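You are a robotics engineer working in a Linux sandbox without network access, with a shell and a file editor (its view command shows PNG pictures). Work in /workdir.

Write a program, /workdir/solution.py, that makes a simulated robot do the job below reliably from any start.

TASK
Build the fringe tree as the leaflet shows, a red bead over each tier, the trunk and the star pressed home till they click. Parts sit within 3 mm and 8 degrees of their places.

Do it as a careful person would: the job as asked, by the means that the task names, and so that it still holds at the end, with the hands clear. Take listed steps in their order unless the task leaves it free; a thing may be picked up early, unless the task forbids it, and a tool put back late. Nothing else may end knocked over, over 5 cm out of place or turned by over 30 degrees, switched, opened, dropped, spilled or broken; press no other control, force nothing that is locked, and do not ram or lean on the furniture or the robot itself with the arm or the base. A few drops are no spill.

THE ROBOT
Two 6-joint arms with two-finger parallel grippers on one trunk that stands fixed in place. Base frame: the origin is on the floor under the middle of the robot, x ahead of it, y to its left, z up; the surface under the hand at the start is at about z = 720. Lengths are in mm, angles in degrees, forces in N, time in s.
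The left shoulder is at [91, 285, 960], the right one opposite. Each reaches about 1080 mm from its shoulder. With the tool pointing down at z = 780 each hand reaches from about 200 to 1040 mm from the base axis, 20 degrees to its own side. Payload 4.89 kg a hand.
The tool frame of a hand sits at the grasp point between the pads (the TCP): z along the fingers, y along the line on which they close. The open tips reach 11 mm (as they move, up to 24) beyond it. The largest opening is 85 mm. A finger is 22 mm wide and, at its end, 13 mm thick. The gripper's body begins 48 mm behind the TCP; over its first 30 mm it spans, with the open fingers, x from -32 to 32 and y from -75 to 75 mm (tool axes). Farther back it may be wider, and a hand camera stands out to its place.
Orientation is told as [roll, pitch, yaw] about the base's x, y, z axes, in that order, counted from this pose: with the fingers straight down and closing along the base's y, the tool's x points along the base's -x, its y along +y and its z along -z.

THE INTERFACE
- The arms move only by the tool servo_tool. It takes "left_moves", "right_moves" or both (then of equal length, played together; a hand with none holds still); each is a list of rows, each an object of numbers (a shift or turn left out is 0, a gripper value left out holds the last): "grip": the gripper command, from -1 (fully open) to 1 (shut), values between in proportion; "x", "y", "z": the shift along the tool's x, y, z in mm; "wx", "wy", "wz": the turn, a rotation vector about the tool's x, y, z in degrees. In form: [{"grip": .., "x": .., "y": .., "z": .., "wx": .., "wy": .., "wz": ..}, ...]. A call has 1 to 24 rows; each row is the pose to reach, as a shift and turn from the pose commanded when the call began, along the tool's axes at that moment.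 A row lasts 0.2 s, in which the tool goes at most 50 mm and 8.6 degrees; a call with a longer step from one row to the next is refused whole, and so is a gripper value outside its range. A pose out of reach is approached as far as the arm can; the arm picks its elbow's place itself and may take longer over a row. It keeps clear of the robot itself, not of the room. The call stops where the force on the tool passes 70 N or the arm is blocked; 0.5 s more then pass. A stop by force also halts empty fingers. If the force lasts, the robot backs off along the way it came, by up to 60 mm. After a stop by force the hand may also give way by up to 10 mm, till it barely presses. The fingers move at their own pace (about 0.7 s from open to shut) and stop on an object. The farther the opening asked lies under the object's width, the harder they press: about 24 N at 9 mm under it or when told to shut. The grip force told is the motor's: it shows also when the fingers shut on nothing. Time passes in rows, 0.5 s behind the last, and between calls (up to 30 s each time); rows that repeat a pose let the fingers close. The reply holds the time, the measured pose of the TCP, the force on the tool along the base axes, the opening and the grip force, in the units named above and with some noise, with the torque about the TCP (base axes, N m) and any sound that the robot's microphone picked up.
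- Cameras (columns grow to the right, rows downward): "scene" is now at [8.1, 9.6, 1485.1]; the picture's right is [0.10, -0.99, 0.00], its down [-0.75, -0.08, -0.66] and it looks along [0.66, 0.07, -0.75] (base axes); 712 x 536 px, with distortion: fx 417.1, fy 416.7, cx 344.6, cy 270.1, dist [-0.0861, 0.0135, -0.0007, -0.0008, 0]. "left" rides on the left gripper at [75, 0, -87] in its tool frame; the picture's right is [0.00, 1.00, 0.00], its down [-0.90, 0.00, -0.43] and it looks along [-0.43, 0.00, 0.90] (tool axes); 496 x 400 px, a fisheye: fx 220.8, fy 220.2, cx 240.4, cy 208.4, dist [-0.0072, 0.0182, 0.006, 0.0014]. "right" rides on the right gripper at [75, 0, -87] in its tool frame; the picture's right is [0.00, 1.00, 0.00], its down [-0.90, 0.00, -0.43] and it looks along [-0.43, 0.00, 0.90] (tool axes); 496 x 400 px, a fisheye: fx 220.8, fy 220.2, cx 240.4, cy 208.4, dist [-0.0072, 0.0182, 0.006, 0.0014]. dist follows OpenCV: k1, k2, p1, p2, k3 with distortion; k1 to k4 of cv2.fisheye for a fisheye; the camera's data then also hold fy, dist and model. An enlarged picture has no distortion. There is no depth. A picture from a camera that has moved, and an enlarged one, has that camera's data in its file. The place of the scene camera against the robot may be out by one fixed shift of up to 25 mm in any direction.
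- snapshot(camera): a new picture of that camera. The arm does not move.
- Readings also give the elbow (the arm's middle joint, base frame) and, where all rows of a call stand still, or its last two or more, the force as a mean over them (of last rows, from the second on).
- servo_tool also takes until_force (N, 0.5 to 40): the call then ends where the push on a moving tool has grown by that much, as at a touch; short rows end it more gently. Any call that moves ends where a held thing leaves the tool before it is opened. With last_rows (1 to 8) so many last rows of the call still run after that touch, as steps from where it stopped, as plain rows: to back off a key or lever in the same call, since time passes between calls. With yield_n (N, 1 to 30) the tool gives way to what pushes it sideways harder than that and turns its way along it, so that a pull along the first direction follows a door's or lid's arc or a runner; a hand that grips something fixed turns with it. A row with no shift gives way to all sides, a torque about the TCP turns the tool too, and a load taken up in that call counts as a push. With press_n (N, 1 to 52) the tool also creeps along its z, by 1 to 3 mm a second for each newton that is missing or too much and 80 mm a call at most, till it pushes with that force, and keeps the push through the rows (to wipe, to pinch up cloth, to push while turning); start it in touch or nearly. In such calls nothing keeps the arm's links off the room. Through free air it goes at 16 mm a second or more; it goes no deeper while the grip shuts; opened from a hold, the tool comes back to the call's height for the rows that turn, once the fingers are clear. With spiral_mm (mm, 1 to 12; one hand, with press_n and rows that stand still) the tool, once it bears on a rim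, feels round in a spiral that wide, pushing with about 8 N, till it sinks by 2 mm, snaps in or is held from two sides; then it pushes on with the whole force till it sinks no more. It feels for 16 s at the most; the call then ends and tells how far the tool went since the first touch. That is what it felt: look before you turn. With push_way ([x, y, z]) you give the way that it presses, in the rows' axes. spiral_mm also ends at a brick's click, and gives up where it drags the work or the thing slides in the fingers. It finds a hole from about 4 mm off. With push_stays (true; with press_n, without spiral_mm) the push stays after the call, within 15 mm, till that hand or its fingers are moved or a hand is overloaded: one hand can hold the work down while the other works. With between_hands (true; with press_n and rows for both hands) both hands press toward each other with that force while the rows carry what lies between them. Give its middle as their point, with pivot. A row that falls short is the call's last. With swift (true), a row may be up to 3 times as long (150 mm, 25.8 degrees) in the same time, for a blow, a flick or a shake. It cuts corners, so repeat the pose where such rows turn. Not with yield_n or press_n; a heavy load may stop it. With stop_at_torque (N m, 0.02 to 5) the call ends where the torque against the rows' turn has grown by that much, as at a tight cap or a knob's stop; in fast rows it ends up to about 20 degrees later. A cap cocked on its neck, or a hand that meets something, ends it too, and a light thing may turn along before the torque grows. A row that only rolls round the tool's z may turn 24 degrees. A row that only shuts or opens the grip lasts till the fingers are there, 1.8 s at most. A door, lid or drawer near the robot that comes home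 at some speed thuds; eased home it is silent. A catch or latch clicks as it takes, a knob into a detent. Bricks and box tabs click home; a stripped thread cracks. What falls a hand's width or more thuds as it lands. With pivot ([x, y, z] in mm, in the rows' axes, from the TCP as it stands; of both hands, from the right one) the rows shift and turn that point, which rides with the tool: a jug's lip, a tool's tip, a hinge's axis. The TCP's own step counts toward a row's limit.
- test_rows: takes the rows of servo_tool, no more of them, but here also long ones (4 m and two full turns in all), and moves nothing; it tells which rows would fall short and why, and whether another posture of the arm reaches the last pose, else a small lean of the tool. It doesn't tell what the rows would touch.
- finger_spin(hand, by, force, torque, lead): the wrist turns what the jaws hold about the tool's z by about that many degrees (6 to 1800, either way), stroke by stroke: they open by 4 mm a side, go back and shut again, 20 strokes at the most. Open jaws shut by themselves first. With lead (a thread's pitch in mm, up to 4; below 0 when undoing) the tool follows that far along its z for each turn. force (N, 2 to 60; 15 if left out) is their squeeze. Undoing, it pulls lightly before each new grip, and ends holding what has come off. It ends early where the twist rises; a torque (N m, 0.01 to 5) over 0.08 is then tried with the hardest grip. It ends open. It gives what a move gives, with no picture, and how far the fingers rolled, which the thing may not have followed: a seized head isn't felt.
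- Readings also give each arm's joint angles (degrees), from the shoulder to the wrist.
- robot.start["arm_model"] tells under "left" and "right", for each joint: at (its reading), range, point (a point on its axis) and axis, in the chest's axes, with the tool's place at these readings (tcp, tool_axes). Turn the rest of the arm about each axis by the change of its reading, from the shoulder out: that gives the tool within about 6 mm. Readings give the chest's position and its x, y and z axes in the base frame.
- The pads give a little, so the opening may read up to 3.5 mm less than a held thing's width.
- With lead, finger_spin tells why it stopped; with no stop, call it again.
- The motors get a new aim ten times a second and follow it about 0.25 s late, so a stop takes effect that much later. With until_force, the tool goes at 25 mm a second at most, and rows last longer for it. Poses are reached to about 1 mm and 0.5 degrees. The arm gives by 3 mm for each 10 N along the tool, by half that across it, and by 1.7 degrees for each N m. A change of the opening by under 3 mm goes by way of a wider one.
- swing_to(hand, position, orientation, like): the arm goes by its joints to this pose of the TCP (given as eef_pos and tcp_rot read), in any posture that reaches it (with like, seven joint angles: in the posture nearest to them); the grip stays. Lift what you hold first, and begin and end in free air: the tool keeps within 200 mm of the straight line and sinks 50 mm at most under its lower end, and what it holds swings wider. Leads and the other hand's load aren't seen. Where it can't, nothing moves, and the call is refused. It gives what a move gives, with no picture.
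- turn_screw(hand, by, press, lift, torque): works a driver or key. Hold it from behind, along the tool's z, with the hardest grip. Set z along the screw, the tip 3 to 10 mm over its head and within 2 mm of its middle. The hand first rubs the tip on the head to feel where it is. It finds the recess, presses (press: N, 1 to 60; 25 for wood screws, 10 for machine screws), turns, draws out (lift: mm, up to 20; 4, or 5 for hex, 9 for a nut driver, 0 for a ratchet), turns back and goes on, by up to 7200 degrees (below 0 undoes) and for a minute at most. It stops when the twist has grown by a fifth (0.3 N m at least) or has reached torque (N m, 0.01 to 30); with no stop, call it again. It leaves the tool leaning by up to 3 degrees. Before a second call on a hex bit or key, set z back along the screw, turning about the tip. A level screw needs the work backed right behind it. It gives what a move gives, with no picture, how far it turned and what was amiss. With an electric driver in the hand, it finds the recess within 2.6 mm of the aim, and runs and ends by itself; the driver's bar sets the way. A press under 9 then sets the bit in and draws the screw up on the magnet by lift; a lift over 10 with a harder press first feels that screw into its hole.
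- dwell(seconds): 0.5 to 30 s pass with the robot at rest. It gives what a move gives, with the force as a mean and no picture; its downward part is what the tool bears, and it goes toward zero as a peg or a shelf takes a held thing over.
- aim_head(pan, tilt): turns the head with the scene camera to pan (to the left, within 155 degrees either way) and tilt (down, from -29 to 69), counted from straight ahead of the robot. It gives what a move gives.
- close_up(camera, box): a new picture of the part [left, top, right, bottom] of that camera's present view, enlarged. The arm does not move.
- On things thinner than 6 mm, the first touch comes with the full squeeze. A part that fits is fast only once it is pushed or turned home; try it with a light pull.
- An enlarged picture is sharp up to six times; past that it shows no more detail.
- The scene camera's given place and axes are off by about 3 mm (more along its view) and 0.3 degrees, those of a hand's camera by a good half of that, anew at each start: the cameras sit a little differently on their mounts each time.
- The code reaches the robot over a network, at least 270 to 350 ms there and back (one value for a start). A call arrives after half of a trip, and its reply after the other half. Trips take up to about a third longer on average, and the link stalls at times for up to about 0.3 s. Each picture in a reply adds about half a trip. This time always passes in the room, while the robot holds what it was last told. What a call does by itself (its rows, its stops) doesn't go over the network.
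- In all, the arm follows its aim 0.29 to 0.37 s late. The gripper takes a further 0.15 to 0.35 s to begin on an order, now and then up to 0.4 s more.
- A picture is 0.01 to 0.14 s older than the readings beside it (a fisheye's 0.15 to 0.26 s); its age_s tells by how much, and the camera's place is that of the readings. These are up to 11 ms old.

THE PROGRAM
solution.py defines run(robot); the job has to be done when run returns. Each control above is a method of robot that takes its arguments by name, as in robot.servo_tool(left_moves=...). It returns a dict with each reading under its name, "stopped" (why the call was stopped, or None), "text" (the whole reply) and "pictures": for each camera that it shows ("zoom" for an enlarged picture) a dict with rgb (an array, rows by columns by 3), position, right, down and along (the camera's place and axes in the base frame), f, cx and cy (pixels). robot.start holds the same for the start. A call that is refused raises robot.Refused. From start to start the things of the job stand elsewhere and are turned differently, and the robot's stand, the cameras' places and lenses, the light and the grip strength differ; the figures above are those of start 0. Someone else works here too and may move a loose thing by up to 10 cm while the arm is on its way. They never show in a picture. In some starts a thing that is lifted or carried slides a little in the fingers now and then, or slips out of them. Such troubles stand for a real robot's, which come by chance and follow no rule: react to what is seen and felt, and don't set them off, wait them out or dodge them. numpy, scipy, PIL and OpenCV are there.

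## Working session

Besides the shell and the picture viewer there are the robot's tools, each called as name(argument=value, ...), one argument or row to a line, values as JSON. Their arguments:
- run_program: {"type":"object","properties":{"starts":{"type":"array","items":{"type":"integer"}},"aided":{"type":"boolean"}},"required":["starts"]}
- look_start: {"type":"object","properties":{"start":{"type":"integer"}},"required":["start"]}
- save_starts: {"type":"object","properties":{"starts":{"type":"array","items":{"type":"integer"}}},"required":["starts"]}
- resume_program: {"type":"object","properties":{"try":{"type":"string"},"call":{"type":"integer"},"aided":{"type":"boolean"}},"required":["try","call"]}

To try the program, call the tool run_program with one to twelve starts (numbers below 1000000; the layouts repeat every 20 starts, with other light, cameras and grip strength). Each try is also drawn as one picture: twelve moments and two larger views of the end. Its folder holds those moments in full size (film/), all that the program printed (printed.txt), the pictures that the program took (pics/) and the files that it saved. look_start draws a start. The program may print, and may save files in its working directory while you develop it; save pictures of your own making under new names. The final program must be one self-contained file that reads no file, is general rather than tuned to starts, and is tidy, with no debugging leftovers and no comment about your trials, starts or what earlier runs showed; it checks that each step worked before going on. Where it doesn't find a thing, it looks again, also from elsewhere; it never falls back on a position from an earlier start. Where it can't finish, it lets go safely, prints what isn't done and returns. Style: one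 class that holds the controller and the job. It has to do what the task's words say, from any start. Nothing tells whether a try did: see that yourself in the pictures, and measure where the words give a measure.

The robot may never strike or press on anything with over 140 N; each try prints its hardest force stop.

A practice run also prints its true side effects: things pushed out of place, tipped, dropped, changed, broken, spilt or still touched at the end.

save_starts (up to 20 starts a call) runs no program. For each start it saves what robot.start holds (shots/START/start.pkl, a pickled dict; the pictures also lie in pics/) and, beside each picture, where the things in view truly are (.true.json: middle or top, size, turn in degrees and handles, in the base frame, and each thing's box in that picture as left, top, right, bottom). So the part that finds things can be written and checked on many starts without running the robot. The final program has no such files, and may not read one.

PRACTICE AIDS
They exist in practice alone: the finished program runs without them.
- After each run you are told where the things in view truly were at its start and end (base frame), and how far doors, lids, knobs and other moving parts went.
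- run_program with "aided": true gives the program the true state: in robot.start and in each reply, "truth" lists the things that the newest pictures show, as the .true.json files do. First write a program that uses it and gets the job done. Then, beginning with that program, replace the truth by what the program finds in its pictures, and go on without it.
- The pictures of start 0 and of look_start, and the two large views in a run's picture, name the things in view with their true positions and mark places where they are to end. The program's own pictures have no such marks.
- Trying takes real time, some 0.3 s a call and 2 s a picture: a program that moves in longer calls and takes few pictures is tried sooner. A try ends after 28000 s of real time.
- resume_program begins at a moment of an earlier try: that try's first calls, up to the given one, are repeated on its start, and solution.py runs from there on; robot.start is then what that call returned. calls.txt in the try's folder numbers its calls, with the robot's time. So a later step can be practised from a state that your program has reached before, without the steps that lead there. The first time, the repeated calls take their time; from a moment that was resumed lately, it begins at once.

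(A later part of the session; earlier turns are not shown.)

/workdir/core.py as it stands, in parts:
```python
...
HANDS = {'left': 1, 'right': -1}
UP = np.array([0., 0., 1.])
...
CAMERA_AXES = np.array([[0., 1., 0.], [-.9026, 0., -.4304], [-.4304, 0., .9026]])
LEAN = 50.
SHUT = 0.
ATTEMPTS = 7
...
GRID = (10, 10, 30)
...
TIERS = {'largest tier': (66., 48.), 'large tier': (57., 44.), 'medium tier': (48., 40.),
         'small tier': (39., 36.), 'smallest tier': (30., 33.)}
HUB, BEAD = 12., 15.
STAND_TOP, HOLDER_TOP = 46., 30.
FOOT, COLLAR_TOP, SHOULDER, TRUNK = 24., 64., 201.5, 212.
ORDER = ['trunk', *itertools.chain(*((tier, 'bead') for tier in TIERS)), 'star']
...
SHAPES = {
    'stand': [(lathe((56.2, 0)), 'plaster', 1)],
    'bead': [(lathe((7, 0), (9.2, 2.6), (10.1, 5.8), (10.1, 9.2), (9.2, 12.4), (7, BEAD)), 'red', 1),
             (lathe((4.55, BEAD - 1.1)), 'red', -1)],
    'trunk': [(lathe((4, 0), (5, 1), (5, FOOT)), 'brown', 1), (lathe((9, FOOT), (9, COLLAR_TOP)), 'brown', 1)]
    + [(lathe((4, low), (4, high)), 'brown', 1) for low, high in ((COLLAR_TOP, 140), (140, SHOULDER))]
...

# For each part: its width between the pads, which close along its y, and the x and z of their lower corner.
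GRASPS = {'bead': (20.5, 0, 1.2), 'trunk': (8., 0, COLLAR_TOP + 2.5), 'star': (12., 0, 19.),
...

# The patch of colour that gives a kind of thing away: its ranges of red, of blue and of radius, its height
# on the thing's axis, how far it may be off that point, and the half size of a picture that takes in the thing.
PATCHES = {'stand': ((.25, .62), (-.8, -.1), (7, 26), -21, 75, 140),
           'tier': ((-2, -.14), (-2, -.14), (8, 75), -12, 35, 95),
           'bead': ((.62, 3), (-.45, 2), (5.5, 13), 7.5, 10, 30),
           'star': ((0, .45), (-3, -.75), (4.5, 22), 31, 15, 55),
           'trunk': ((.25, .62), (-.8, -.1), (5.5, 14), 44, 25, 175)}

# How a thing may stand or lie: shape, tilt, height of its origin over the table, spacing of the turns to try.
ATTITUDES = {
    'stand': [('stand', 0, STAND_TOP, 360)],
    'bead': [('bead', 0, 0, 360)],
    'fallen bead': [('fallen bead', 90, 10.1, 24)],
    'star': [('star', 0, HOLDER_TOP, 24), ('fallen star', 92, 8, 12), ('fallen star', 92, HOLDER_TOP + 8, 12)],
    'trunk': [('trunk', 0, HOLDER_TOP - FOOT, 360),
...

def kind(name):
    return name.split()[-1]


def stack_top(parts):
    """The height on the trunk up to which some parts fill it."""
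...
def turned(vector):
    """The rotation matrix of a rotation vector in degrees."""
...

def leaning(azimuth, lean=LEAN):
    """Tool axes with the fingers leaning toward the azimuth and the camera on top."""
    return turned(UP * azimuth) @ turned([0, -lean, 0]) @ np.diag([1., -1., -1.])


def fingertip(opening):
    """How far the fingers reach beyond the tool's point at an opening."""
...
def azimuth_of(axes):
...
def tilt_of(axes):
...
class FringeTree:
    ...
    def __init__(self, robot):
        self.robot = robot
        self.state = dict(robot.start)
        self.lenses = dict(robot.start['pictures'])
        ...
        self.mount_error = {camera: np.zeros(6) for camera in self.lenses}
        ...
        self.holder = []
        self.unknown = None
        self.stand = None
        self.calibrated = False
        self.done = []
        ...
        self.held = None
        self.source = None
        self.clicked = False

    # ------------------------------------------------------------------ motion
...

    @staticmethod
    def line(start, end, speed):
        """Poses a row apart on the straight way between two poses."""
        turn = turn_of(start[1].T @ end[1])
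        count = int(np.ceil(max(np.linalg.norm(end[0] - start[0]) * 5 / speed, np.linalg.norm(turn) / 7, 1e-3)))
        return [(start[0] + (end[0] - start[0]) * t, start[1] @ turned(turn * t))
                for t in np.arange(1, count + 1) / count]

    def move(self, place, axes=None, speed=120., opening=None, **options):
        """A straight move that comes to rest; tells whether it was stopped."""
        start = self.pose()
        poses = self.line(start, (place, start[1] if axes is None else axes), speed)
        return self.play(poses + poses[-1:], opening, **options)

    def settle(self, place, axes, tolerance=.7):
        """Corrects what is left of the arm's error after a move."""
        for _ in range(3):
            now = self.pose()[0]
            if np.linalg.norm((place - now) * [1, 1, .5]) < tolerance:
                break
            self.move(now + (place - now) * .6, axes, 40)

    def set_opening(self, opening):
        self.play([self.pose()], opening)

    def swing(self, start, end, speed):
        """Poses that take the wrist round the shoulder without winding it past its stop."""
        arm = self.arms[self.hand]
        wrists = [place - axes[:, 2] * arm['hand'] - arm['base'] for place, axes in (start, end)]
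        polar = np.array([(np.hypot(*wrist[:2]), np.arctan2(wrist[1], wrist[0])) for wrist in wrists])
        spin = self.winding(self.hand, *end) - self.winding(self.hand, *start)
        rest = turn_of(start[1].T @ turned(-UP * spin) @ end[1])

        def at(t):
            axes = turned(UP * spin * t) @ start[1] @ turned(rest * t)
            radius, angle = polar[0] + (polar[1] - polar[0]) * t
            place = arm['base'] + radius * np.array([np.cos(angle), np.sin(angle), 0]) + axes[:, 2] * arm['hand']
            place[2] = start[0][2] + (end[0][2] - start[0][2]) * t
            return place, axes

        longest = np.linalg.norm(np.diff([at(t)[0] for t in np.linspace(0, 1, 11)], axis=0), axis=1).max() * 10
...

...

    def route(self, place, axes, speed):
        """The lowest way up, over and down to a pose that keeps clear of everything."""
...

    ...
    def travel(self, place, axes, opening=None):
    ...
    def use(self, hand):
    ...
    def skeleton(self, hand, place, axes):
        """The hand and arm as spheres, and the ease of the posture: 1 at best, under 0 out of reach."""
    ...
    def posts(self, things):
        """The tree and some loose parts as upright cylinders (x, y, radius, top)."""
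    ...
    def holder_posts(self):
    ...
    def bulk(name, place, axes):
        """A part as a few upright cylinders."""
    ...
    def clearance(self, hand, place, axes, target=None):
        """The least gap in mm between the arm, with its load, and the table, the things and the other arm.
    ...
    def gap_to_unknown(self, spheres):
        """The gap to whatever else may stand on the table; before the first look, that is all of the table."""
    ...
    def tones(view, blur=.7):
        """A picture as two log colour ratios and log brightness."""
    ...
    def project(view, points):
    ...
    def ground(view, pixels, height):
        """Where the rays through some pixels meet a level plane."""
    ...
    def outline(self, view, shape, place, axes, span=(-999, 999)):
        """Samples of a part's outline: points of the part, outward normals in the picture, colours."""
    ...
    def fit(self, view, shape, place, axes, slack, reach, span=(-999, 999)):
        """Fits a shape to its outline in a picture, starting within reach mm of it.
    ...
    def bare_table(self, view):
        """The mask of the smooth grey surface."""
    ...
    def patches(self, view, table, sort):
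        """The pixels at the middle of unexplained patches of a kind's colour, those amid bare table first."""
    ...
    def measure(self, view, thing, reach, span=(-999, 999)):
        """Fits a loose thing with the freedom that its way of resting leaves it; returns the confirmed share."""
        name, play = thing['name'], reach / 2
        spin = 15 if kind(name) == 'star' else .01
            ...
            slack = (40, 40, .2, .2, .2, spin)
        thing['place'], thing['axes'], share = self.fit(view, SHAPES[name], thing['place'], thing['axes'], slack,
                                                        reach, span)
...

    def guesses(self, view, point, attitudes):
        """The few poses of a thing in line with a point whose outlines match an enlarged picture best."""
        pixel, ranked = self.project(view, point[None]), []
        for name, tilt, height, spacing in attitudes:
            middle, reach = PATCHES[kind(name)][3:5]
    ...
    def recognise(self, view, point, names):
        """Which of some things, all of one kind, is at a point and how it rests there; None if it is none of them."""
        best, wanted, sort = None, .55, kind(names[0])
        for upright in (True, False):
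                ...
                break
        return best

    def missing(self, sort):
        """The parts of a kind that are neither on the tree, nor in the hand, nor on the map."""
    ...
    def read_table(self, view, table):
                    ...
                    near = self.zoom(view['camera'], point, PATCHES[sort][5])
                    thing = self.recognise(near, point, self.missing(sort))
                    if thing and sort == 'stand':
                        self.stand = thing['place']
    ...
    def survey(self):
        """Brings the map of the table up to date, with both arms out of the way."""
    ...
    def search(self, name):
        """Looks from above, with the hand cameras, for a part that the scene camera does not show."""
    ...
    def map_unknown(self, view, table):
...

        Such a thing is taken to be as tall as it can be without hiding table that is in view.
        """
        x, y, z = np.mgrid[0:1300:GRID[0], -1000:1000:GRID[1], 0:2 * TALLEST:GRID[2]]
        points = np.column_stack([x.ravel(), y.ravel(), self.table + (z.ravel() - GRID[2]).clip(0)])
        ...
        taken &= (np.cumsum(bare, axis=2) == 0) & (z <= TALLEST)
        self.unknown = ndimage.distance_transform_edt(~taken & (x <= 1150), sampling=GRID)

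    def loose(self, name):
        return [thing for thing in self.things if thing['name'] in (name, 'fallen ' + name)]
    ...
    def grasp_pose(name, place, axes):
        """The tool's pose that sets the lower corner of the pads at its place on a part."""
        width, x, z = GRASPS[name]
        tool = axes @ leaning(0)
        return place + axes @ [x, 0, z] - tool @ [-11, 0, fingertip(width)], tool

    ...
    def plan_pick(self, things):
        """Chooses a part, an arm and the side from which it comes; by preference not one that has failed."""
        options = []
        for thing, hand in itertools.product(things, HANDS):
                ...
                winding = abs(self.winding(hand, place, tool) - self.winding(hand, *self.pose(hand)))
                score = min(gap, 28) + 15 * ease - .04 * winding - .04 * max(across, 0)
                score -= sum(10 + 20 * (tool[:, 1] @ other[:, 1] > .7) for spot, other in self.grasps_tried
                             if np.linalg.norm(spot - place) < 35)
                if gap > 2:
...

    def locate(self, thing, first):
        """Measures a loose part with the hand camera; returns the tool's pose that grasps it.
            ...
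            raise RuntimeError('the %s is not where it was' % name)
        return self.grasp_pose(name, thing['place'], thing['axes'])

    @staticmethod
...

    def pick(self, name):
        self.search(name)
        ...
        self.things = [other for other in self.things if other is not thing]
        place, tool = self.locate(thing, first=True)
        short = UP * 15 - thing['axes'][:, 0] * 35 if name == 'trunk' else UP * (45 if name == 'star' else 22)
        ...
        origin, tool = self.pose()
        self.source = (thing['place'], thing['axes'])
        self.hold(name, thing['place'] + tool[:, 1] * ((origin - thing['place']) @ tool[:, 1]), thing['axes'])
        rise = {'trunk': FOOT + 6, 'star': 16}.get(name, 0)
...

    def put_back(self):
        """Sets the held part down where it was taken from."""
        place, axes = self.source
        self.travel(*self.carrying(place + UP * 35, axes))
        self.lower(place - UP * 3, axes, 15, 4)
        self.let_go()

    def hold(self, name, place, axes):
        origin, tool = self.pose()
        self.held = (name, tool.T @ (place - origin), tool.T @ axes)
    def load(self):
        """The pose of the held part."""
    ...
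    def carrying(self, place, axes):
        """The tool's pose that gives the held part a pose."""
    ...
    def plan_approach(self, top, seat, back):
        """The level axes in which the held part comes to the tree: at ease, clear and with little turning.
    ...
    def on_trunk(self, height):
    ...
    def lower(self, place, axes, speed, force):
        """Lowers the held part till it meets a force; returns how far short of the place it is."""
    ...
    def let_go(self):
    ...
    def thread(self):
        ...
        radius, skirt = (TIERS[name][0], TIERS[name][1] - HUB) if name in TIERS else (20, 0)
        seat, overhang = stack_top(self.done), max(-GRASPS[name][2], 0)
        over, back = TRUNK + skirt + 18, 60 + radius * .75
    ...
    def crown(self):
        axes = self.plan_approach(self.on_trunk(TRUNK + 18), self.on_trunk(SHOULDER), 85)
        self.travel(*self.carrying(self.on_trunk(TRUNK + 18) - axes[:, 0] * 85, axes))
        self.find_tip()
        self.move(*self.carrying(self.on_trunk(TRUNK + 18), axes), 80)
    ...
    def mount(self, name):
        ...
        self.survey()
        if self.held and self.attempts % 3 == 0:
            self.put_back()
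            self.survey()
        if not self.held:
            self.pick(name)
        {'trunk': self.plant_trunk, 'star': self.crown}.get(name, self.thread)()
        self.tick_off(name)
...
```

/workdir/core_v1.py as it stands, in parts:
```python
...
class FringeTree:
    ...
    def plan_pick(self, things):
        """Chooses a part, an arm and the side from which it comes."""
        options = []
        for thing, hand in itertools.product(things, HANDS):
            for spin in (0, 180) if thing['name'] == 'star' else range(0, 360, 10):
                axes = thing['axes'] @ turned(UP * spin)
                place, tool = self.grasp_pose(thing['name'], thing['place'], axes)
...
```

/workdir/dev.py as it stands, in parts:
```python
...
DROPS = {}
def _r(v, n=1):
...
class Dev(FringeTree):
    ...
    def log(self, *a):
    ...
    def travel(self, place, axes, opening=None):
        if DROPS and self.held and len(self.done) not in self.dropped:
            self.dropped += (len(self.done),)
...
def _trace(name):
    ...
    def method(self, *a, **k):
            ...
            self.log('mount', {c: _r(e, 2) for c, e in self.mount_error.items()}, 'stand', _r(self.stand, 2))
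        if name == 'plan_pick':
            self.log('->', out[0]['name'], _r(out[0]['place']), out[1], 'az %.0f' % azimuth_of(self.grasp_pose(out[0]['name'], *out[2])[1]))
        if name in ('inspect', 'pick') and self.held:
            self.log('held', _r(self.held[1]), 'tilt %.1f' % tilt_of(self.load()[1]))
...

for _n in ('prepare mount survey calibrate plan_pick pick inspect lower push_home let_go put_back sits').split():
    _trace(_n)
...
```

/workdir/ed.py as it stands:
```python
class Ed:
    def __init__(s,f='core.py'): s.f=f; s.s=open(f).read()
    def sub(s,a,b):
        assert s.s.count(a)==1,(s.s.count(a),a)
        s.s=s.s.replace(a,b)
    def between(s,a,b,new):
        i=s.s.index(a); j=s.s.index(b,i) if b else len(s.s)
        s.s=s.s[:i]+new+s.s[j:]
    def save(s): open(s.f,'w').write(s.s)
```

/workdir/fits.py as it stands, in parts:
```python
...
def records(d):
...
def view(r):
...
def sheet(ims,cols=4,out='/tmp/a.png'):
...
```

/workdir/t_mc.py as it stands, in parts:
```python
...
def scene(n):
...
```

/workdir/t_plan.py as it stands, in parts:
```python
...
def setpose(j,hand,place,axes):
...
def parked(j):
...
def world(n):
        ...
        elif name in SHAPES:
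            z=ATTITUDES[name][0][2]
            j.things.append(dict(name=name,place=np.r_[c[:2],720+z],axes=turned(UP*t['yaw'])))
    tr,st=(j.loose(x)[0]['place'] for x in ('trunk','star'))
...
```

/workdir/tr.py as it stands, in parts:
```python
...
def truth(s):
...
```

View /tmp/a.png

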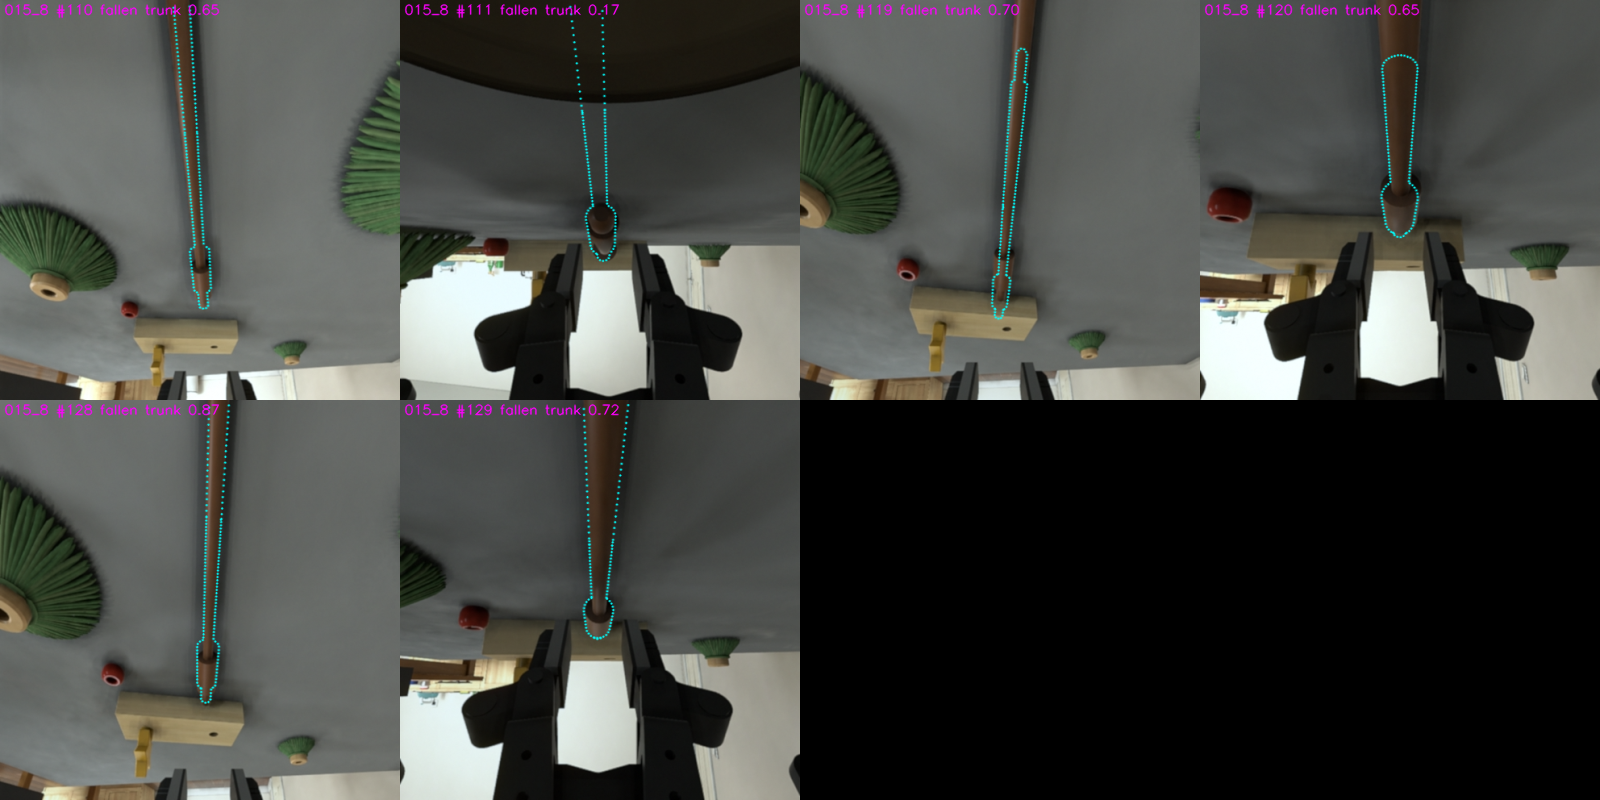

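```bash
cd /workdir && python - <<'E'
from ed import Ed
e=Ed()
e.between("# For each part: its width between","# The patch of colour",'''# For each part: its width between the pads, which close along its y, the lean of the fingers against its z,
# and the x and z of the pads' lower corner.
GRASPS = {'bead': (20.5, 50, 0, 1.2), 'fallen bead': (20.5, 50, -5.5, -7.),
          'trunk': (8., 50, 0, COLLAR_TOP + 2.5), 'fallen trunk': (8., 75, .5, COLLAR_TOP + 4),
          'star': (12., 50, 0, 19.), 'fallen star': (53.3, 65, -3.5, 25.),
          **{name: (25., 50, 0, 3.2) for name in TIERS}}

''')
e.sub("LEAN = 50.\n","")
e.sub("def leaning(azimuth, lean=LEAN):","def leaning(azimuth, lean):")
e.between("# How a thing may stand or lie","def kind(name)",'''# How a thing may rest: standing, lying flat, or propped up on something.
# Each way gives the shape, its tilt, the height of its origin over the table and the spacing of the turns to try.
STANDING = [('stand', 0, STAND_TOP, 360), ('bead', 0, 0, 360), ('star', 0, HOLDER_TOP, 24),
            ('trunk', 0, HOLDER_TOP - FOOT, 360), *((name, 0, TIERS[name][1] - HUB, 360) for name in TIERS)]
LYING = [('fallen bead', 90, 10.1, 24), ('fallen trunk', 92, 11, 5), ('fallen star', 92, 8, 12)]
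PROPPED = [('star', 4, HOLDER_TOP + 3, 12), ('fallen star', 92, HOLDER_TOP + 8, 12), ('fallen star', 60, 8, 12),
           ('fallen trunk', 66, 4, 5), ('fallen trunk', 78, 5, 5), ('fallen trunk', 100, 38, 5),
           *((name, 20, TIERS[name][1] - HUB + 20, 45) for name in TIERS)]


''')
e.between("        name, play = thing['name'], reach / 2","        thing['place'], thing['axes'], share = self.fit(",'''        name, play = thing['name'], reach / 2 if thing['propped'] else .2
        spin = 15 if kind(name) == 'star' else .01
        if name.startswith('fallen'):
            slack = (play, 40, 40, 20, play, min(play, spin))
        else:
            slack = (40, 40, play, play, play, spin)
''')
e.sub('''    def guesses(self, view, point, attitudes):''','''    def guesses(self, view, point, ways):''')
e.sub("for name, tilt, height, spacing in attitudes:","for name, tilt, height, spacing in ways:")
e.between('''        best, wanted, sort = None, .55''','''        return best

    def missing''','''        best, wanted, reach = None, .55, PATCHES[kind(names[0])][4]
        for ways, doubt in ((STANDING, 0), (LYING, .06), (PROPPED, .14)):
            for thing in self.guesses(view, point, [way for way in ways if way[0] in names]):
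                thing['propped'] = ways is PROPPED
                share = self.measure(view, thing, reach, (FOOT if thing['name'] == 'trunk' else -999, 999))
                if share - doubt > wanted:
                    best, wanted = thing, share - doubt
            if wanted > .85:
                break
''')
e.sub('''                    thing = self.recognise(near, point, self.missing(sort))
''','''                    fallen = ['fallen ' + sort] * (sort in ('trunk', 'star'))
                    thing = self.recognise(near, point, self.missing(sort) + fallen)
''')
e.sub('''        width, x, z = GRASPS[name]
        tool = axes @ leaning(0)
''','''        width, lean, x, z = GRASPS[name]
        tool = axes @ leaning(0, lean)
''')
e.sub('''        axes = self.plan_approach(self.on_trunk(TRUNK + 18), self.on_trunk(SHOULDER), 85)
        self.travel(*self.carrying(self.on_trunk(TRUNK + 18) - axes[:, 0] * 85, axes))
''','''        back = 85 if self.held[0] == 'star' else 130
        axes = self.plan_approach(self.on_trunk(TRUNK + 18), self.on_trunk(SHOULDER), back)
        self.travel(*self.carrying(self.on_trunk(TRUNK + 18) - axes[:, 0] * back, axes))
''')
e.sub("max(-GRASPS[name][2], 0)","max(-GRASPS[name][3], 0)")
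e.sub('''                score = min(gap, 28) + 15 * ease - .04 * winding - .04 * max(across, 0)
''','''                score = min(gap, 28) + 15 * ease - .04 * winding - .04 * max(across, 0)
                score += 25 * (gap > 10) * np.clip((260 - np.linalg.norm((place - self.stand)[:2])) / 100, 0, 1)
''')
e.sub('''        """Chooses a part, an arm and the side from which it comes; by preference not one that has failed."""
''','''        """Chooses a part, an arm and the side from which it comes.

        It prefers a part that the growing tree would hem in, and a grasp that has not failed before.
        """
''')
e.save()
e=Ed('t_plan.py')
e.sub("z=ATTITUDES[name][0][2]","z=next(w[2] for w in STANDING if w[0]==name)")
e.sub("dict(name=name,","dict(name=name,propped=False,")
e.save()
E
grep -n "ATTITUDES\|LEAN\b\|GRASPS\[" core.py dev.py; python - <<'E'
import pickle,numpy as np
for n in (3,16,17,18,19,28):
    o=pickle.load(open(f'/workdir/runs/014_start{n}/out.pkl','rb'))
    T=o['truth']; T=T['things'] if isinstance(T,dict) else T
    print(n,[(t['name'],t['centre'],t['tilt']) for t in T if t['name'] in('tree trunk','wooden star','trunk holder') or ('fringe' in t['name'] and t['tilt']>3)])
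E
```

```text
core.py:207:            if self.held and self.opening() < GRASPS[self.held[0]][0] - 5:
core.py:883:        width, lean, x, z = GRASPS[name]
core.py:958:        name, width = thing['name'], GRASPS[thing['name']][0]
core.py:1080:        self.set_opening(GRASPS[name][0] + 16)
core.py:1118:        seat, overhang = stack_top(self.done), max(-GRASPS[name][3], 0)
dev.py:50:                rows[min(k, len(rows) - 1)]['grip'] = 1 - (GRASPS[self.held[0]][0] + 25) / 42.5
3 [('largest fringe tier', [689.0, -175.0, 768.0], 23), ('medium fringe tier', [509.0, -142.0, 748.0], 10), ('tree trunk', [769.0, -152.0, 750.0], 76), ('wooden star', [684.0, -446.0, 727.0], 92)]
16 [('tree trunk', [606.0, -102.0, 750.0], 76), ('wooden star', [650.0, -258.0, 757.0], 92)]
17 [('largest fringe tier', [694.0, 20.0, 771.0], 27), ('tree trunk', [659.0, 0.0, 752.0], 75), ('wooden star', [694.0, -344.0, 727.0], 92)]
18 [('tree trunk', [469.0, 36.0, 768.0], 65), ('wooden star', [547.0, -127.0, 779.0], 0)]
19 [('tree trunk', [544.0, -123.0, 734.0], 96), ('wooden star', [571.0, -196.0, 727.0], 92)]
28 [('medium fringe tier', [586.0, -25.0, 763.0], 33), ('tree trunk', [674.0, -119.0, 728.0], 92), ('wooden star', [615.0, -176.0, 749.0], 0)]
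```

```bash
cd /workdir && cat > t_rec.py <<'E'
import sys,time,json
from fits import *
NM={'spacer bead':'bead','tree trunk':'trunk','wooden star':'star','tree stand':'stand'}
def centre(name,p,ax):
    z = HUB - TIERS[name][1] / 2 if name in TIERS else {'bead': 7.5, 'trunk': 106, 'star': 29.5, 'stand': -23}[kind(name)]
    return p + ax[:, 2] * z
class K(FringeTree):
    def __init__(s): pass
    def measure(s,v,t,*a):
        sh=super().measure(v,t,*a); k=(t['name'],t['propped']); t['share']=sh; s.best[k]=max(s.best.get(k,0),round(sh,2)); return sh
def go(tag,v,pt,sort,table,truth,ims=None):
    j=K(); j.table=table; j.best={}; t0=time.time()
    names=list(TIERS) if sort=='tier' else [sort]+['fallen '+sort]*(sort in('trunk','star'))
    o=j.recognise(v,pt,names)
    print(tag,sort,'true tilt',truth['tilt'],'->',o and (o['name'],o['propped'],round(tilt_of(o['axes'])),np.round(centre(o['name'],o['place'],o['axes'])-truth['centre']).tolist()),sorted(j.best.items(),key=lambda x:-x[1])[:3],'%.0fs'%(time.time()-t0))
    return o
if __name__=='__main__':
  for pat in sys.argv[1:]:
   for d in sorted(glob.glob('runs/'+pat)):
    seen=set()
    for r in records(d):
        if r['caller']=='recognise' and r['truth'] and r['truth']['tilt']>5 and kind(r['name'])!='bead':
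            key=(kind(r['name']),tuple(r['truth']['centre']))
            p,ax=r['args'][:2]; pt=p+ax[:,2]*PATCHES[kind(r['name'])][3]
            if key in seen or pt[0]<260: continue
            seen.add(key); go(d[5:]+':%d'%r['n'],view(r),pt,key[0],r['table'],r['truth'])
E
python t_rec.py '015_*'; python -c "
import pickle
o=pickle.load(open('/workdir/runs/014_start3/out.pkl','rb')); print({k:(type(v),len(v) if hasattr(v,'__len__') else v) for k,v in o.items()})"; tail -25 drop.py
```

```text
015_start12:80 trunk true tilt 92 -> ('fallen trunk', False, 92, [2.0, -1.0, 0.0]) [(('fallen trunk', False), 0.88), (('fallen trunk', True), 0.84), (('trunk', False), 0.04)] 21s
015_start16:93 trunk true tilt 92 -> ('fallen trunk', False, 92, [2.0, -1.0, -0.0]) [(('fallen trunk', True), 0.74), (('fallen trunk', False), 0.7), (('trunk', False), 0.04)] 21s
015_start19:78 trunk true tilt 92 -> ('fallen trunk', True, 112, [12.0, -1.0, -19.0]) [(('fallen trunk', True), 0.93), (('fallen trunk', False), 0.74), (('trunk', False), 0.06)] 22s
015_start3:75 star true tilt 16 -> ('star', True, 16, [5.0, -7.0, -4.0]) [(('star', True), 0.93), (('star', False), 0.36), (('fallen star', False), 0.2)] 3s
015_start3:108 star true tilt 16 -> ('star', True, 16, [5.0, -6.0, -3.0]) [(('star', True), 0.95), (('star', False), 0.36), (('fallen star', False), 0.21)] 4s
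015_start8:104 trunk true tilt 92 -> ('fallen trunk', False, 92, [-1.0, -2.0, -0.0]) [(('fallen trunk', False), 0.95), (('trunk', False), 0.04)] 6s
015_start8:113 trunk true tilt 92 -> ('fallen trunk', False, 92, [-1.0, -2.0, -0.0]) [(('fallen trunk', False), 0.96), (('trunk', False), 0.05)] 4s
015_start8:122 trunk true tilt 92 -> ('fallen trunk', False, 92, [-1.0, -2.0, 0.0]) [(('fallen trunk', False), 0.95), (('trunk', False), 0.05)] 4s
{'table': (<class 'numpy.float64'>, np.float64(720.527802118991)), 'grey': (<class 'dict'>, 3), 'stand': (<class 'numpy.ndarray'>, 3), 'things': (<class 'list'>, 3), 'holder': (<class 'numpy.ndarray'>, 3), 'views': (<class 'list'>, 7), 'scene': (<class 'dict'>, 15), 'truth': (<class 'list'>, 16), 'hand': (<class 'list'>, 4)}
            job.held = None
    job.park()
    job.call('dwell', seconds=3)
    out = dict(table=job.table, grey=job.grey, stand=job.stand, things=job.things, holder=job.holder, views=[])
    strip = lambda v: {k: x for k, x in v.items() if k != 'tones'}
    out['scene'] = strip(job.snapshot('scene'))
    truth = job.state['truth']
    truth = truth['things'] if isinstance(truth, dict) else truth
    out['truth'] = truth
    for t in truth:
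        n = _NM.get(t['name'])
        job.log(t)
        if n in ('bead', 'star', 'trunk'):
            out['views'].append((t, strip(job.zoom('scene', np.array(t['centre'], float), 120 if n == 'trunk' else 40))))
    out['hand'] = []
    for hand in HANDS:
        job.use(hand)
        s = HANDS[hand]
        for x, y in ((420, 400), (720, 130)):
            try:
                job.travel(np.array([x, s * y, job.table + 340]), leaning(180 + s * 100, 25), opening=85)
                out['hand'].append(strip(job.snapshot(hand)))
            except Exception as e:
                job.log('!!', hand, x, y, repr(e))
    pickle.dump(out, open('out.pkl', 'wb'))
```

```bash
cd /workdir && cat > /tmp/t.py <<'E'
import sys; sys.path.insert(0,'/workdir')
from t_rec import *
ims=[]
def ov(v,o,w=400):
    im=v['rgb'].copy()
    if o:
        pts=J.outline(v,SHAPES[o['name']],o['place'],o['axes'])[0]
        for u in J.project(v,o['place']+pts@o['axes'].T): cv2.circle(im,tuple(int(round(x*4)) for x in u),3,(0,255,255),-1,cv2.LINE_AA,2)
    return cv2.resize(im,(w*4//3,w),interpolation=cv2.INTER_AREA)
for n in (3,16,17,18,19,28):
    o=pickle.load(open(f'runs/014_start{n}/out.pkl','rb'))
    for t,v in o['views']:
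        sort=NM[t['name']]
        if sort=='bead' or t['tilt']<5: continue
        v['tones']=(J.tones(v)-o['grey']['scene']).astype('f4'); v['unlike']={}
        j=K(); j.table=o['table']; j.stand=o['stand']; j.things=[]; j.done=[]
        s=dict(o['scene']); s['tones']=(J.tones(s)-o['grey']['scene']).astype('f4')
        P=[j.ground(s,[p],j.table+25)[0] for p in j.patches(s,j.bare_table(s),sort)]
        print([np.round(p[:2]).tolist() for p in P], t['centre'])
        if not P: continue
        pt=min(P,key=lambda p:np.linalg.norm(p-t['centre']))
        ims.append(ov(v,go(n,v,pt,sort,o['table'],t)))
for d,n in (('015_start19',78),('015_start16',93)):
    r=[r for r in records('runs/'+d) if r['n']==n][0]; p,ax=r['args'][:2]; v=view(r)
    ims.append(ov(v,go(d,v,p+ax[:,2]*44,'trunk',r['table'],r['truth'])))
sheet(ims,3)
E
python /tmp/t.py
```

```text
[[801.0, -187.0]] [769.0, -152.0, 750.0]
3 trunk true tilt 76 -> ('fallen trunk', True, 77, [7.0, -3.0, -5.0]) [(('fallen trunk', True), 0.88), (('fallen trunk', False), 0.59), (('trunk', False), 0.03)] 28s
[[670.0, -441.0]] [684.0, -446.0, 727.0]
3 star true tilt 92 -> ('fallen star', False, 92, [-1.0, -5.0, 0.0]) [(('fallen star', False), 0.95), (('star', False), 0.28)] 2s
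[[628.0, -161.0], [476.0, 671.0], [531.0, 740.0], [578.0, 771.0]] [606.0, -102.0, 750.0]
16 trunk true tilt 76 -> ('fallen trunk', True, 77, [5.0, -1.0, -4.0]) [(('fallen trunk', True), 0.99), (('fallen trunk', False), 0.72), (('trunk', False), 0.05)] 30s
[[659.0, -263.0]] [650.0, -258.0, 757.0]
16 star true tilt 92 -> ('fallen star', True, 92, [7.0, -4.0, -6.0]) [(('fallen star', True), 0.91), (('fallen star', False), 0.8), (('star', True), 0.72)] 4s
[[666.0, -67.0], [320.0, -506.0]] [659.0, 0.0, 752.0]
17 trunk true tilt 75 -> None [(('fallen trunk', True), 0.66), (('fallen trunk', False), 0.6), (('trunk', False), 0.03)] 28s
[[683.0, -342.0]] [694.0, -344.0, 727.0]
17 star true tilt 92 -> ('fallen star', False, 92, [1.0, -5.0, 1.0]) [(('fallen star', False), 0.94), (('star', False), 0.37)] 2s
[[510.0, -1.0], [727.0, 347.0]] [469.0, 36.0, 768.0]
18 trunk true tilt 65 -> ('fallen trunk', True, 65, [-0.0, 0.0, 1.0]) [(('fallen trunk', True), 0.98), (('fallen trunk', False), 0.69), (('trunk', False), 0.04)] 40s
[[572.0, -176.0], [511.0, 663.0]] [544.0, -123.0, 734.0]
19 trunk true tilt 96 -> ('fallen trunk', True, 97, [1.0, -2.0, -2.0]) [(('fallen trunk', True), 1.0), (('fallen trunk', False), 0.9), (('trunk', False), 0.06)] 40s
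[[557.0, -195.0]] [571.0, -196.0, 727.0]
19 star true tilt 92 -> ('fallen star', False, 92, [1.0, -2.0, 0.0]) [(('fallen star', False), 0.66), (('fallen star', True), 0.32), (('star', False), 0.22)] 7s
[[664.0, -187.0], [212.0, 3.0], [212.0, -19.0], [210.0, 67.0], [210.0, 45.0], [210.0, 24.0], [208.0, 318.0]] [674.0, -119.0, 728.0]
28 trunk true tilt 92 -> ('fallen trunk', True, 94, [-4.0, -1.0, 5.0]) [(('fallen trunk', True), 0.96), (('fallen trunk', False), 0.79), (('trunk', False), 0.03)] 43s
015_start19 trunk true tilt 92 -> ('fallen trunk', True, 112, [12.0, -1.0, -19.0]) [(('fallen trunk', True), 0.93), (('fallen trunk', False), 0.74), (('trunk', False), 0.06)] 14s
015_start16 trunk true tilt 92 -> ('fallen trunk', False, 92, [2.0, -1.0, -0.0]) [(('fallen trunk', True), 0.74), (('fallen trunk', False), 0.7), (('trunk', False), 0.04)] 17s
```

View /tmp/a.png

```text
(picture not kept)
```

```bash
cd /workdir && python - <<'E'
from ed import Ed
e=Ed()
e.sub("((STANDING, 0), (LYING, .06), (PROPPED, .14))","((STANDING, 0), (LYING, .09), (PROPPED, .16))")
e.sub('''                if share - doubt > wanted:
                    best, wanted = thing, share - doubt
            if wanted > .85:
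''','''                lowest = min((points @ thing['axes'][2]).min() for points, _, _ in SHAPES[thing['name']])
                if share - doubt > wanted and thing['place'][2] + lowest > self.table - 12:
                    best, wanted = thing, share - doubt
            if wanted + doubt > .85:
''')
e.save()
E
cat > t_mc2.py <<'E'
from t_mc import *
rnd=np.random.default_rng(int(sys.argv[1])); R=collections.defaultdict(list)
for n in range(int(sys.argv[1]),20,2):
    j,ok=scene(n); all_=list(j.things)
    for trial in range(48):
        sort=['trunk','star','bead','bead','moved bead','moved tier'][trial%6]
        k={'trunk':0,'star':11}.get(sort) if sort in('trunk','star') else int(rnd.integers(5))*2+1+(kind(sort)=='bead')
        j.done=ORDER[:k]; name=ORDER[k]; j.held=None; parked(j)
        beads=[t for t in all_ if t['name']=='bead']; rnd.shuffle(beads)
        j.things=[t for t in all_ if t['name']!='bead' and t['name'] not in j.done]+beads[j.done.count('bead'):]
        src=j.loose(name)[0]; j.things=[t for t in j.things if t is not src]
        way=next(w for w in STANDING+LYING if w[0]==('' if 'moved' in sort else 'fallen ')+name)
        for _ in range(200):
            a=rnd.uniform(0,6.28); pl=src['place']+rnd.uniform(30,100 if 'moved' in sort else 160)*np.array([np.cos(a),np.sin(a),0]); pl[2]=720+way[2]
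            th=dict(name=way[0],place=pl,axes=turned(UP*rnd.uniform(0,360))@turned([0,way[1],0]),propped=False)
            B=np.array(j.bulk(th['name'],pl,th['axes'])); P=np.array(j.posts(j.things)+j.holder_posts())
            if (np.linalg.norm(B[:,None,:2]-P[:,:2],axis=2)-B[:,2:3]-P[:,2]).min()>0 and j.gap_to_unknown(np.c_[B[:,:2],B[:,2]*0+730]).min()>40 and pl[0]>250: break
        else: continue
        j.things.append(th)
        try:
            t,hand,pose=j.plan_pick([th]); j.hand=hand
            setpose(j,hand,*j.grasp_pose(th['name'],*pose)); j.things.pop(); j.hold(th['name'],*pose)
            if name=='trunk': ax=j.plan_approach(j.stand+UP*25,j.on_trunk(0),60); seat=j.on_trunk(0)
            elif name=='star': ax=j.plan_approach(j.on_trunk(TRUNK+18),j.on_trunk(SHOULDER),130); seat=j.on_trunk(SHOULDER)
            else: seat=j.on_trunk(stack_top(j.done)); ax=j.plan_approach(j.on_trunk(TRUNK+40),seat,90)
            R[sort].append('ok' if j.clearance(hand,*j.carrying(seat,ax),target=True)>0 else 'tight')
        except RuntimeError as e: R[sort].append(str(e)[:12])
for k,v in R.items(): print(k,collections.Counter(v))
E
(python t_mc2.py 0 & python t_mc2.py 1; wait)
```

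```text
trunk Counter({'ok': 51, 'no arm can g': 29})
star Counter({'ok': 51, 'no arm can g': 29})
bead Counter({'ok': 131, 'no arm can g': 29})
moved bead Counter({'ok': 80})
moved tier Counter({'ok': 80})
trunk Counter({'ok': 52, 'no arm can g': 28})
star Counter({'ok': 59, 'no arm can g': 21})
bead Counter({'ok': 115, 'no arm can g': 45})
moved bead Counter({'ok': 80})
moved tier Counter({'ok': 80})
```

```bash
cd /workdir && python - <<'E'
from ed import Ed
e=Ed()
e.between('''    @staticmethod
    def grasp_pose(''','''    def locate(self''','''    @staticmethod
    def grasps(thing, steep=False):
        """A part with each grasp that it offers, as the tool's pose in the part's own axes.

        Each pose in which the part looks the same gives one. Steep grasps only serve to shift a fallen part.
        """
        name, place, axes = thing['name'], thing['place'], thing['axes']
        width, lean, x, z = GRASPS[name]
        if steep:
            frames = [leaning(0, 90), leaning(180, -90)] * name.startswith('fallen')
            return [dict(thing, grasp=([5.5 - fingertip(width), 0, z + 14], frame)) for frame in frames]
        spacing = 360 if name.startswith('fallen') else 180 if name == 'star' else 10
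        poses = [(place, axes @ turned(UP * spin)) for spin in range(0, 360, spacing)]
        poses += [(place + axes[:, 2] * BEAD, axes @ turned([180, 0, 0]))] * (name == 'fallen bead')
        frame = leaning(0, lean)
        grasp = ([x, 0, z] - frame @ [-11, 0, fingertip(width)], frame)
        return [dict(thing, place=place, axes=axes, grasp=grasp) for place, axes in poses]

    @staticmethod
    def grasp_pose(thing):
        return thing['place'] + thing['axes'] @ thing['grasp'][0], thing['axes'] @ thing['grasp'][1]

    def hover_pose(self, thing):
        """Where the hand stops to look at a part before it goes for it."""
        origin, tool = self.grasp_pose(thing)
        back, rise = (70, 90) if thing['name'] == 'trunk' else (25, 110)
        return origin - thing['axes'][:, 0] * [back, back, 0] + UP * rise, tool

    def access(self, hand, grasped, target):
        """The gap that an arm keeps on its way into a grasp, and the ease of its posture."""
        pose, hover = self.grasp_pose(grasped), self.hover_pose(grasped)
        ease = min(self.skeleton(hand, *pose)[1], self.skeleton(hand, *hover)[1])
        if ease <= 0:
            return -100, ease
        return min(self.clearance(hand, *pose, target), self.clearance(hand, *hover, target) - 15), ease

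    def plan_pick(self, name, steep=False):
        """Chooses a part, its grasp and an arm; None if there is no way.

        It prefers a part that the growing tree would hem in, and a grasp that has not failed before.
        """
        options = []
        for thing, hand in itertools.product(self.loose(name), HANDS):
            for grasped in self.grasps(thing, steep):
                gap, ease = self.access(hand, grasped, thing)
                if gap > 2:
                    place, tool = self.grasp_pose(grasped)
                    across = HANDS[hand] * (self.stand[1] - place[1])
                    winding = abs(self.winding(hand, place, tool) - self.winding(hand, *self.pose(hand)))
                    score = min(gap, 28) + 15 * ease - .04 * winding - .04 * max(across, 0)
                    score += 25 * (gap > 10) * np.clip((260 - np.linalg.norm((place - self.stand)[:2])) / 100, 0, 1)
                    score -= sum(10 + 20 * (tool[:, 1] @ other[:, 1] > .7) for spot, other in self.grasps_tried
                                 if np.linalg.norm(spot - place) < 35)
                    options.append((score, thing, grasped, hand))
        return max(options, key=lambda option: option[0])[1:] if options else None

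    def free_spot(self):
        """The held part as it could lie on bare table nearby, easy to take up again."""
        name, hand, options = self.held[0], self.hand, []
        _, tilt, height, _ = next(way for way in LYING if way[0] == name)
        for x, y, azimuth in itertools.product(range(350, 850, 50), range(-450, 500, 50), range(0, 360, 45)):
            place, axes = np.array([x, y, self.table + height]), turned(UP * azimuth) @ turned([0, tilt, 0])
            room = min(self.room[int(u / GRID[0]), int((v + 1000) / GRID[1])] - radius
                       for u, v, radius, _ in self.bulk(name, place, axes))
            if room > 25:
                thing = {'name': name, 'place': place, 'axes': axes, 'propped': False}
                gap, ease = self.access(hand, self.grasps(thing)[0], thing)
                gap = min(gap, self.clearance(hand, *self.carrying(place, axes), thing))
                if gap > 6:
                    way = np.linalg.norm(place - self.source['place'])
                    options.append((min(gap, 25) + 20 * ease + .2 * min(room, 70) - .02 * way, thing))
        if not options:
            raise RuntimeError('there is no free spot for the %s' % name)
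        return max(options, key=lambda option: option[0])[1]

''')
e.sub("        return self.grasp_pose(name, thing['place'], thing['axes'])\n","        return self.grasp_pose(thing)\n")
e.between('''    def pick(self, name):''','''        place, tool = self.locate(thing, first=True)''','''    def fetch(self, name):
        """Takes up a part; if it fell where the hand cannot lean to it, lays it elsewhere first."""
        self.search(name)
        plan = self.plan_pick(name)
        shift = None if plan else self.plan_pick(name, steep=True)
        if shift:
            self.shifting = True
            self.pick(*shift)
            self.source = self.free_spot()
            self.put_back()
            plan = self.plan_pick(name)
        if not plan:
            raise RuntimeError('no arm can get at the %s' % name)
        self.shifting = False
        self.pick(*plan)

    def pick(self, target, thing, hand):
        name, width = thing['name'], GRASPS[thing['name']][0]
        self.grasps_tried.append(self.grasp_pose(thing))
        self.use(hand)
        self.travel(*self.hover_pose(thing), opening=width + 18)
        self.things = [other for other in self.things if other is not target]
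''')
e.sub("        self.source = (thing['place'], thing['axes'])\n","        self.source = thing\n")
e.between('''    def put_back(self):''','''    def hold(self''','''    def put_back(self):
        """Sets the held part down at its place on the table."""
        place, axes = self.source['place'], self.source['axes']
        self.travel(*self.carrying(place + UP * 40, axes))
        self.lower(place - UP * 3, axes, 15, 4)
        self.let_go()
        self.things.append(self.source)

''')
e.sub('''        if self.held and self.attempts % 3 == 0:
            self.put_back()
            self.survey()
        if not self.held:
            self.pick(name)
''','''        if self.held and (self.shifting or self.attempts % 3 == 0):
            self.put_back()
        if not self.held:
            self.fetch(name)
''')
e.sub("        self.source = None\n","        self.source = None\n        self.shifting = False\n")
e.sub("        self.unknown = None\n","        self.unknown = None\n        self.room = None\n")
e.sub('''        self.unknown = ndimage.distance_transform_edt(~taken & (x <= 1150), sampling=GRID)
''','''        self.unknown = ndimage.distance_transform_edt(~taken & (x <= 1150), sampling=GRID)
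        self.room = ndimage.distance_transform_edt(bare[..., 0], sampling=GRID[:2])
''')
e.sub('''        Such a thing is taken to be as tall as it can be without hiding table that is in view.
''','''        Such a thing is taken to be as tall as it can be without hiding table that is in view.
        A second grid keeps how much bare table there is round each spot.
''')
e.save()
e=Ed('dev.py')
e.sub('''        if name == 'plan_pick':
            self.log('->', out[0]['name'], _r(out[0]['place']), out[1], 'az %.0f' % azimuth_of(self.grasp_pose(out[0]['name'], *out[2])[1]))
''','''        if name == 'plan_pick' and out:
            self.log('->', k or '', out[1]['name'], _r(out[1]['place']), out[2], 'az %.0f' % azimuth_of(self.grasp_pose(out[1])[1]), 'gap %.0f' % self.access(out[2], out[1], out[0])[0])
        if name == 'free_spot':
            self.log('->', _r(out['place']), _r(out['axes'][:, 2]))
''')
e.sub("plan_pick pick inspect","plan_pick free_spot pick inspect")
e.sub("if DROPS and self.held and","if DROPS and self.held and not self.shifting and")
e.save()
e=Ed('t_mc2.py')
e.between("            t,hand,pose=j.plan_pick([th])","            if name=='trunk'",'''            keep=j.loose; j.loose=lambda name:[x for x in j.things if x is th]
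            plan=j.plan_pick(name); tag=''
            if not plan:
                plan=j.plan_pick(name,True); j.loose=keep
                if not plan: raise RuntimeError('no way')
                t,g,j.hand=plan; setpose(j,j.hand,*j.grasp_pose(g)); j.things.pop(); j.hold(g['name'],g['place'],g['axes']); j.source=g
                t0=time.time(); spot=j.free_spot(); j.route(*j.carrying(spot['place']+UP*40,spot['axes']),130); R[sort].append('shift'); R['t'].append(int(time.time()-t0)); continue
            j.loose=keep
            t,g,hand=plan; j.hand=hand
            j.route(*j.hover_pose(g),200)
            setpose(j,hand,*j.grasp_pose(g)); j.things.pop(); j.hold(g['name'],g['place'],g['axes'])
''')
e.sub("range(48)","range(32)"); e.sub(",'moved bead','moved tier'][trial%6]","][trial%4]")
e.sub("            R[sort].append('ok' if","            j.route(*j.carrying(j.on_trunk(50 if name=='trunk' else TRUNK+18)-ax[:,0]*{'trunk':60,'star':130}.get(name,75),ax),130)\n            R[sort].append('ok' if")
e.sub("str(e)[:12]","str(e)[:22]")
e.save()
E
time (python t_mc2.py 0 & python t_mc2.py 1; wait)
```

```text
trunk Counter({'ok': 53, 'no way': 19, 'shift': 8})
star Counter({'ok': 56, 'shift': 17, 'no way': 7})
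bead Counter({'ok': 127, 'no way': 21, 'shift': 12})
t Counter({5: 10, 3: 9, 2: 7, 4: 5, 6: 3, 1: 3})
trunk Counter({'ok': 52, 'no way': 24, 'shift': 4})
star Counter({'ok': 52, 'no way': 17, 'shift': 11})
bead Counter({'ok': 131, 'no way': 14, 'shift': 14, 'there is no free way f': 1})
t Counter({4: 8, 6: 5, 5: 5, 3: 4, 2: 3, 1: 2, 8: 1, 9: 1})
real	8m5.712s
user	15m48.494s
sys	0m3.308s
```

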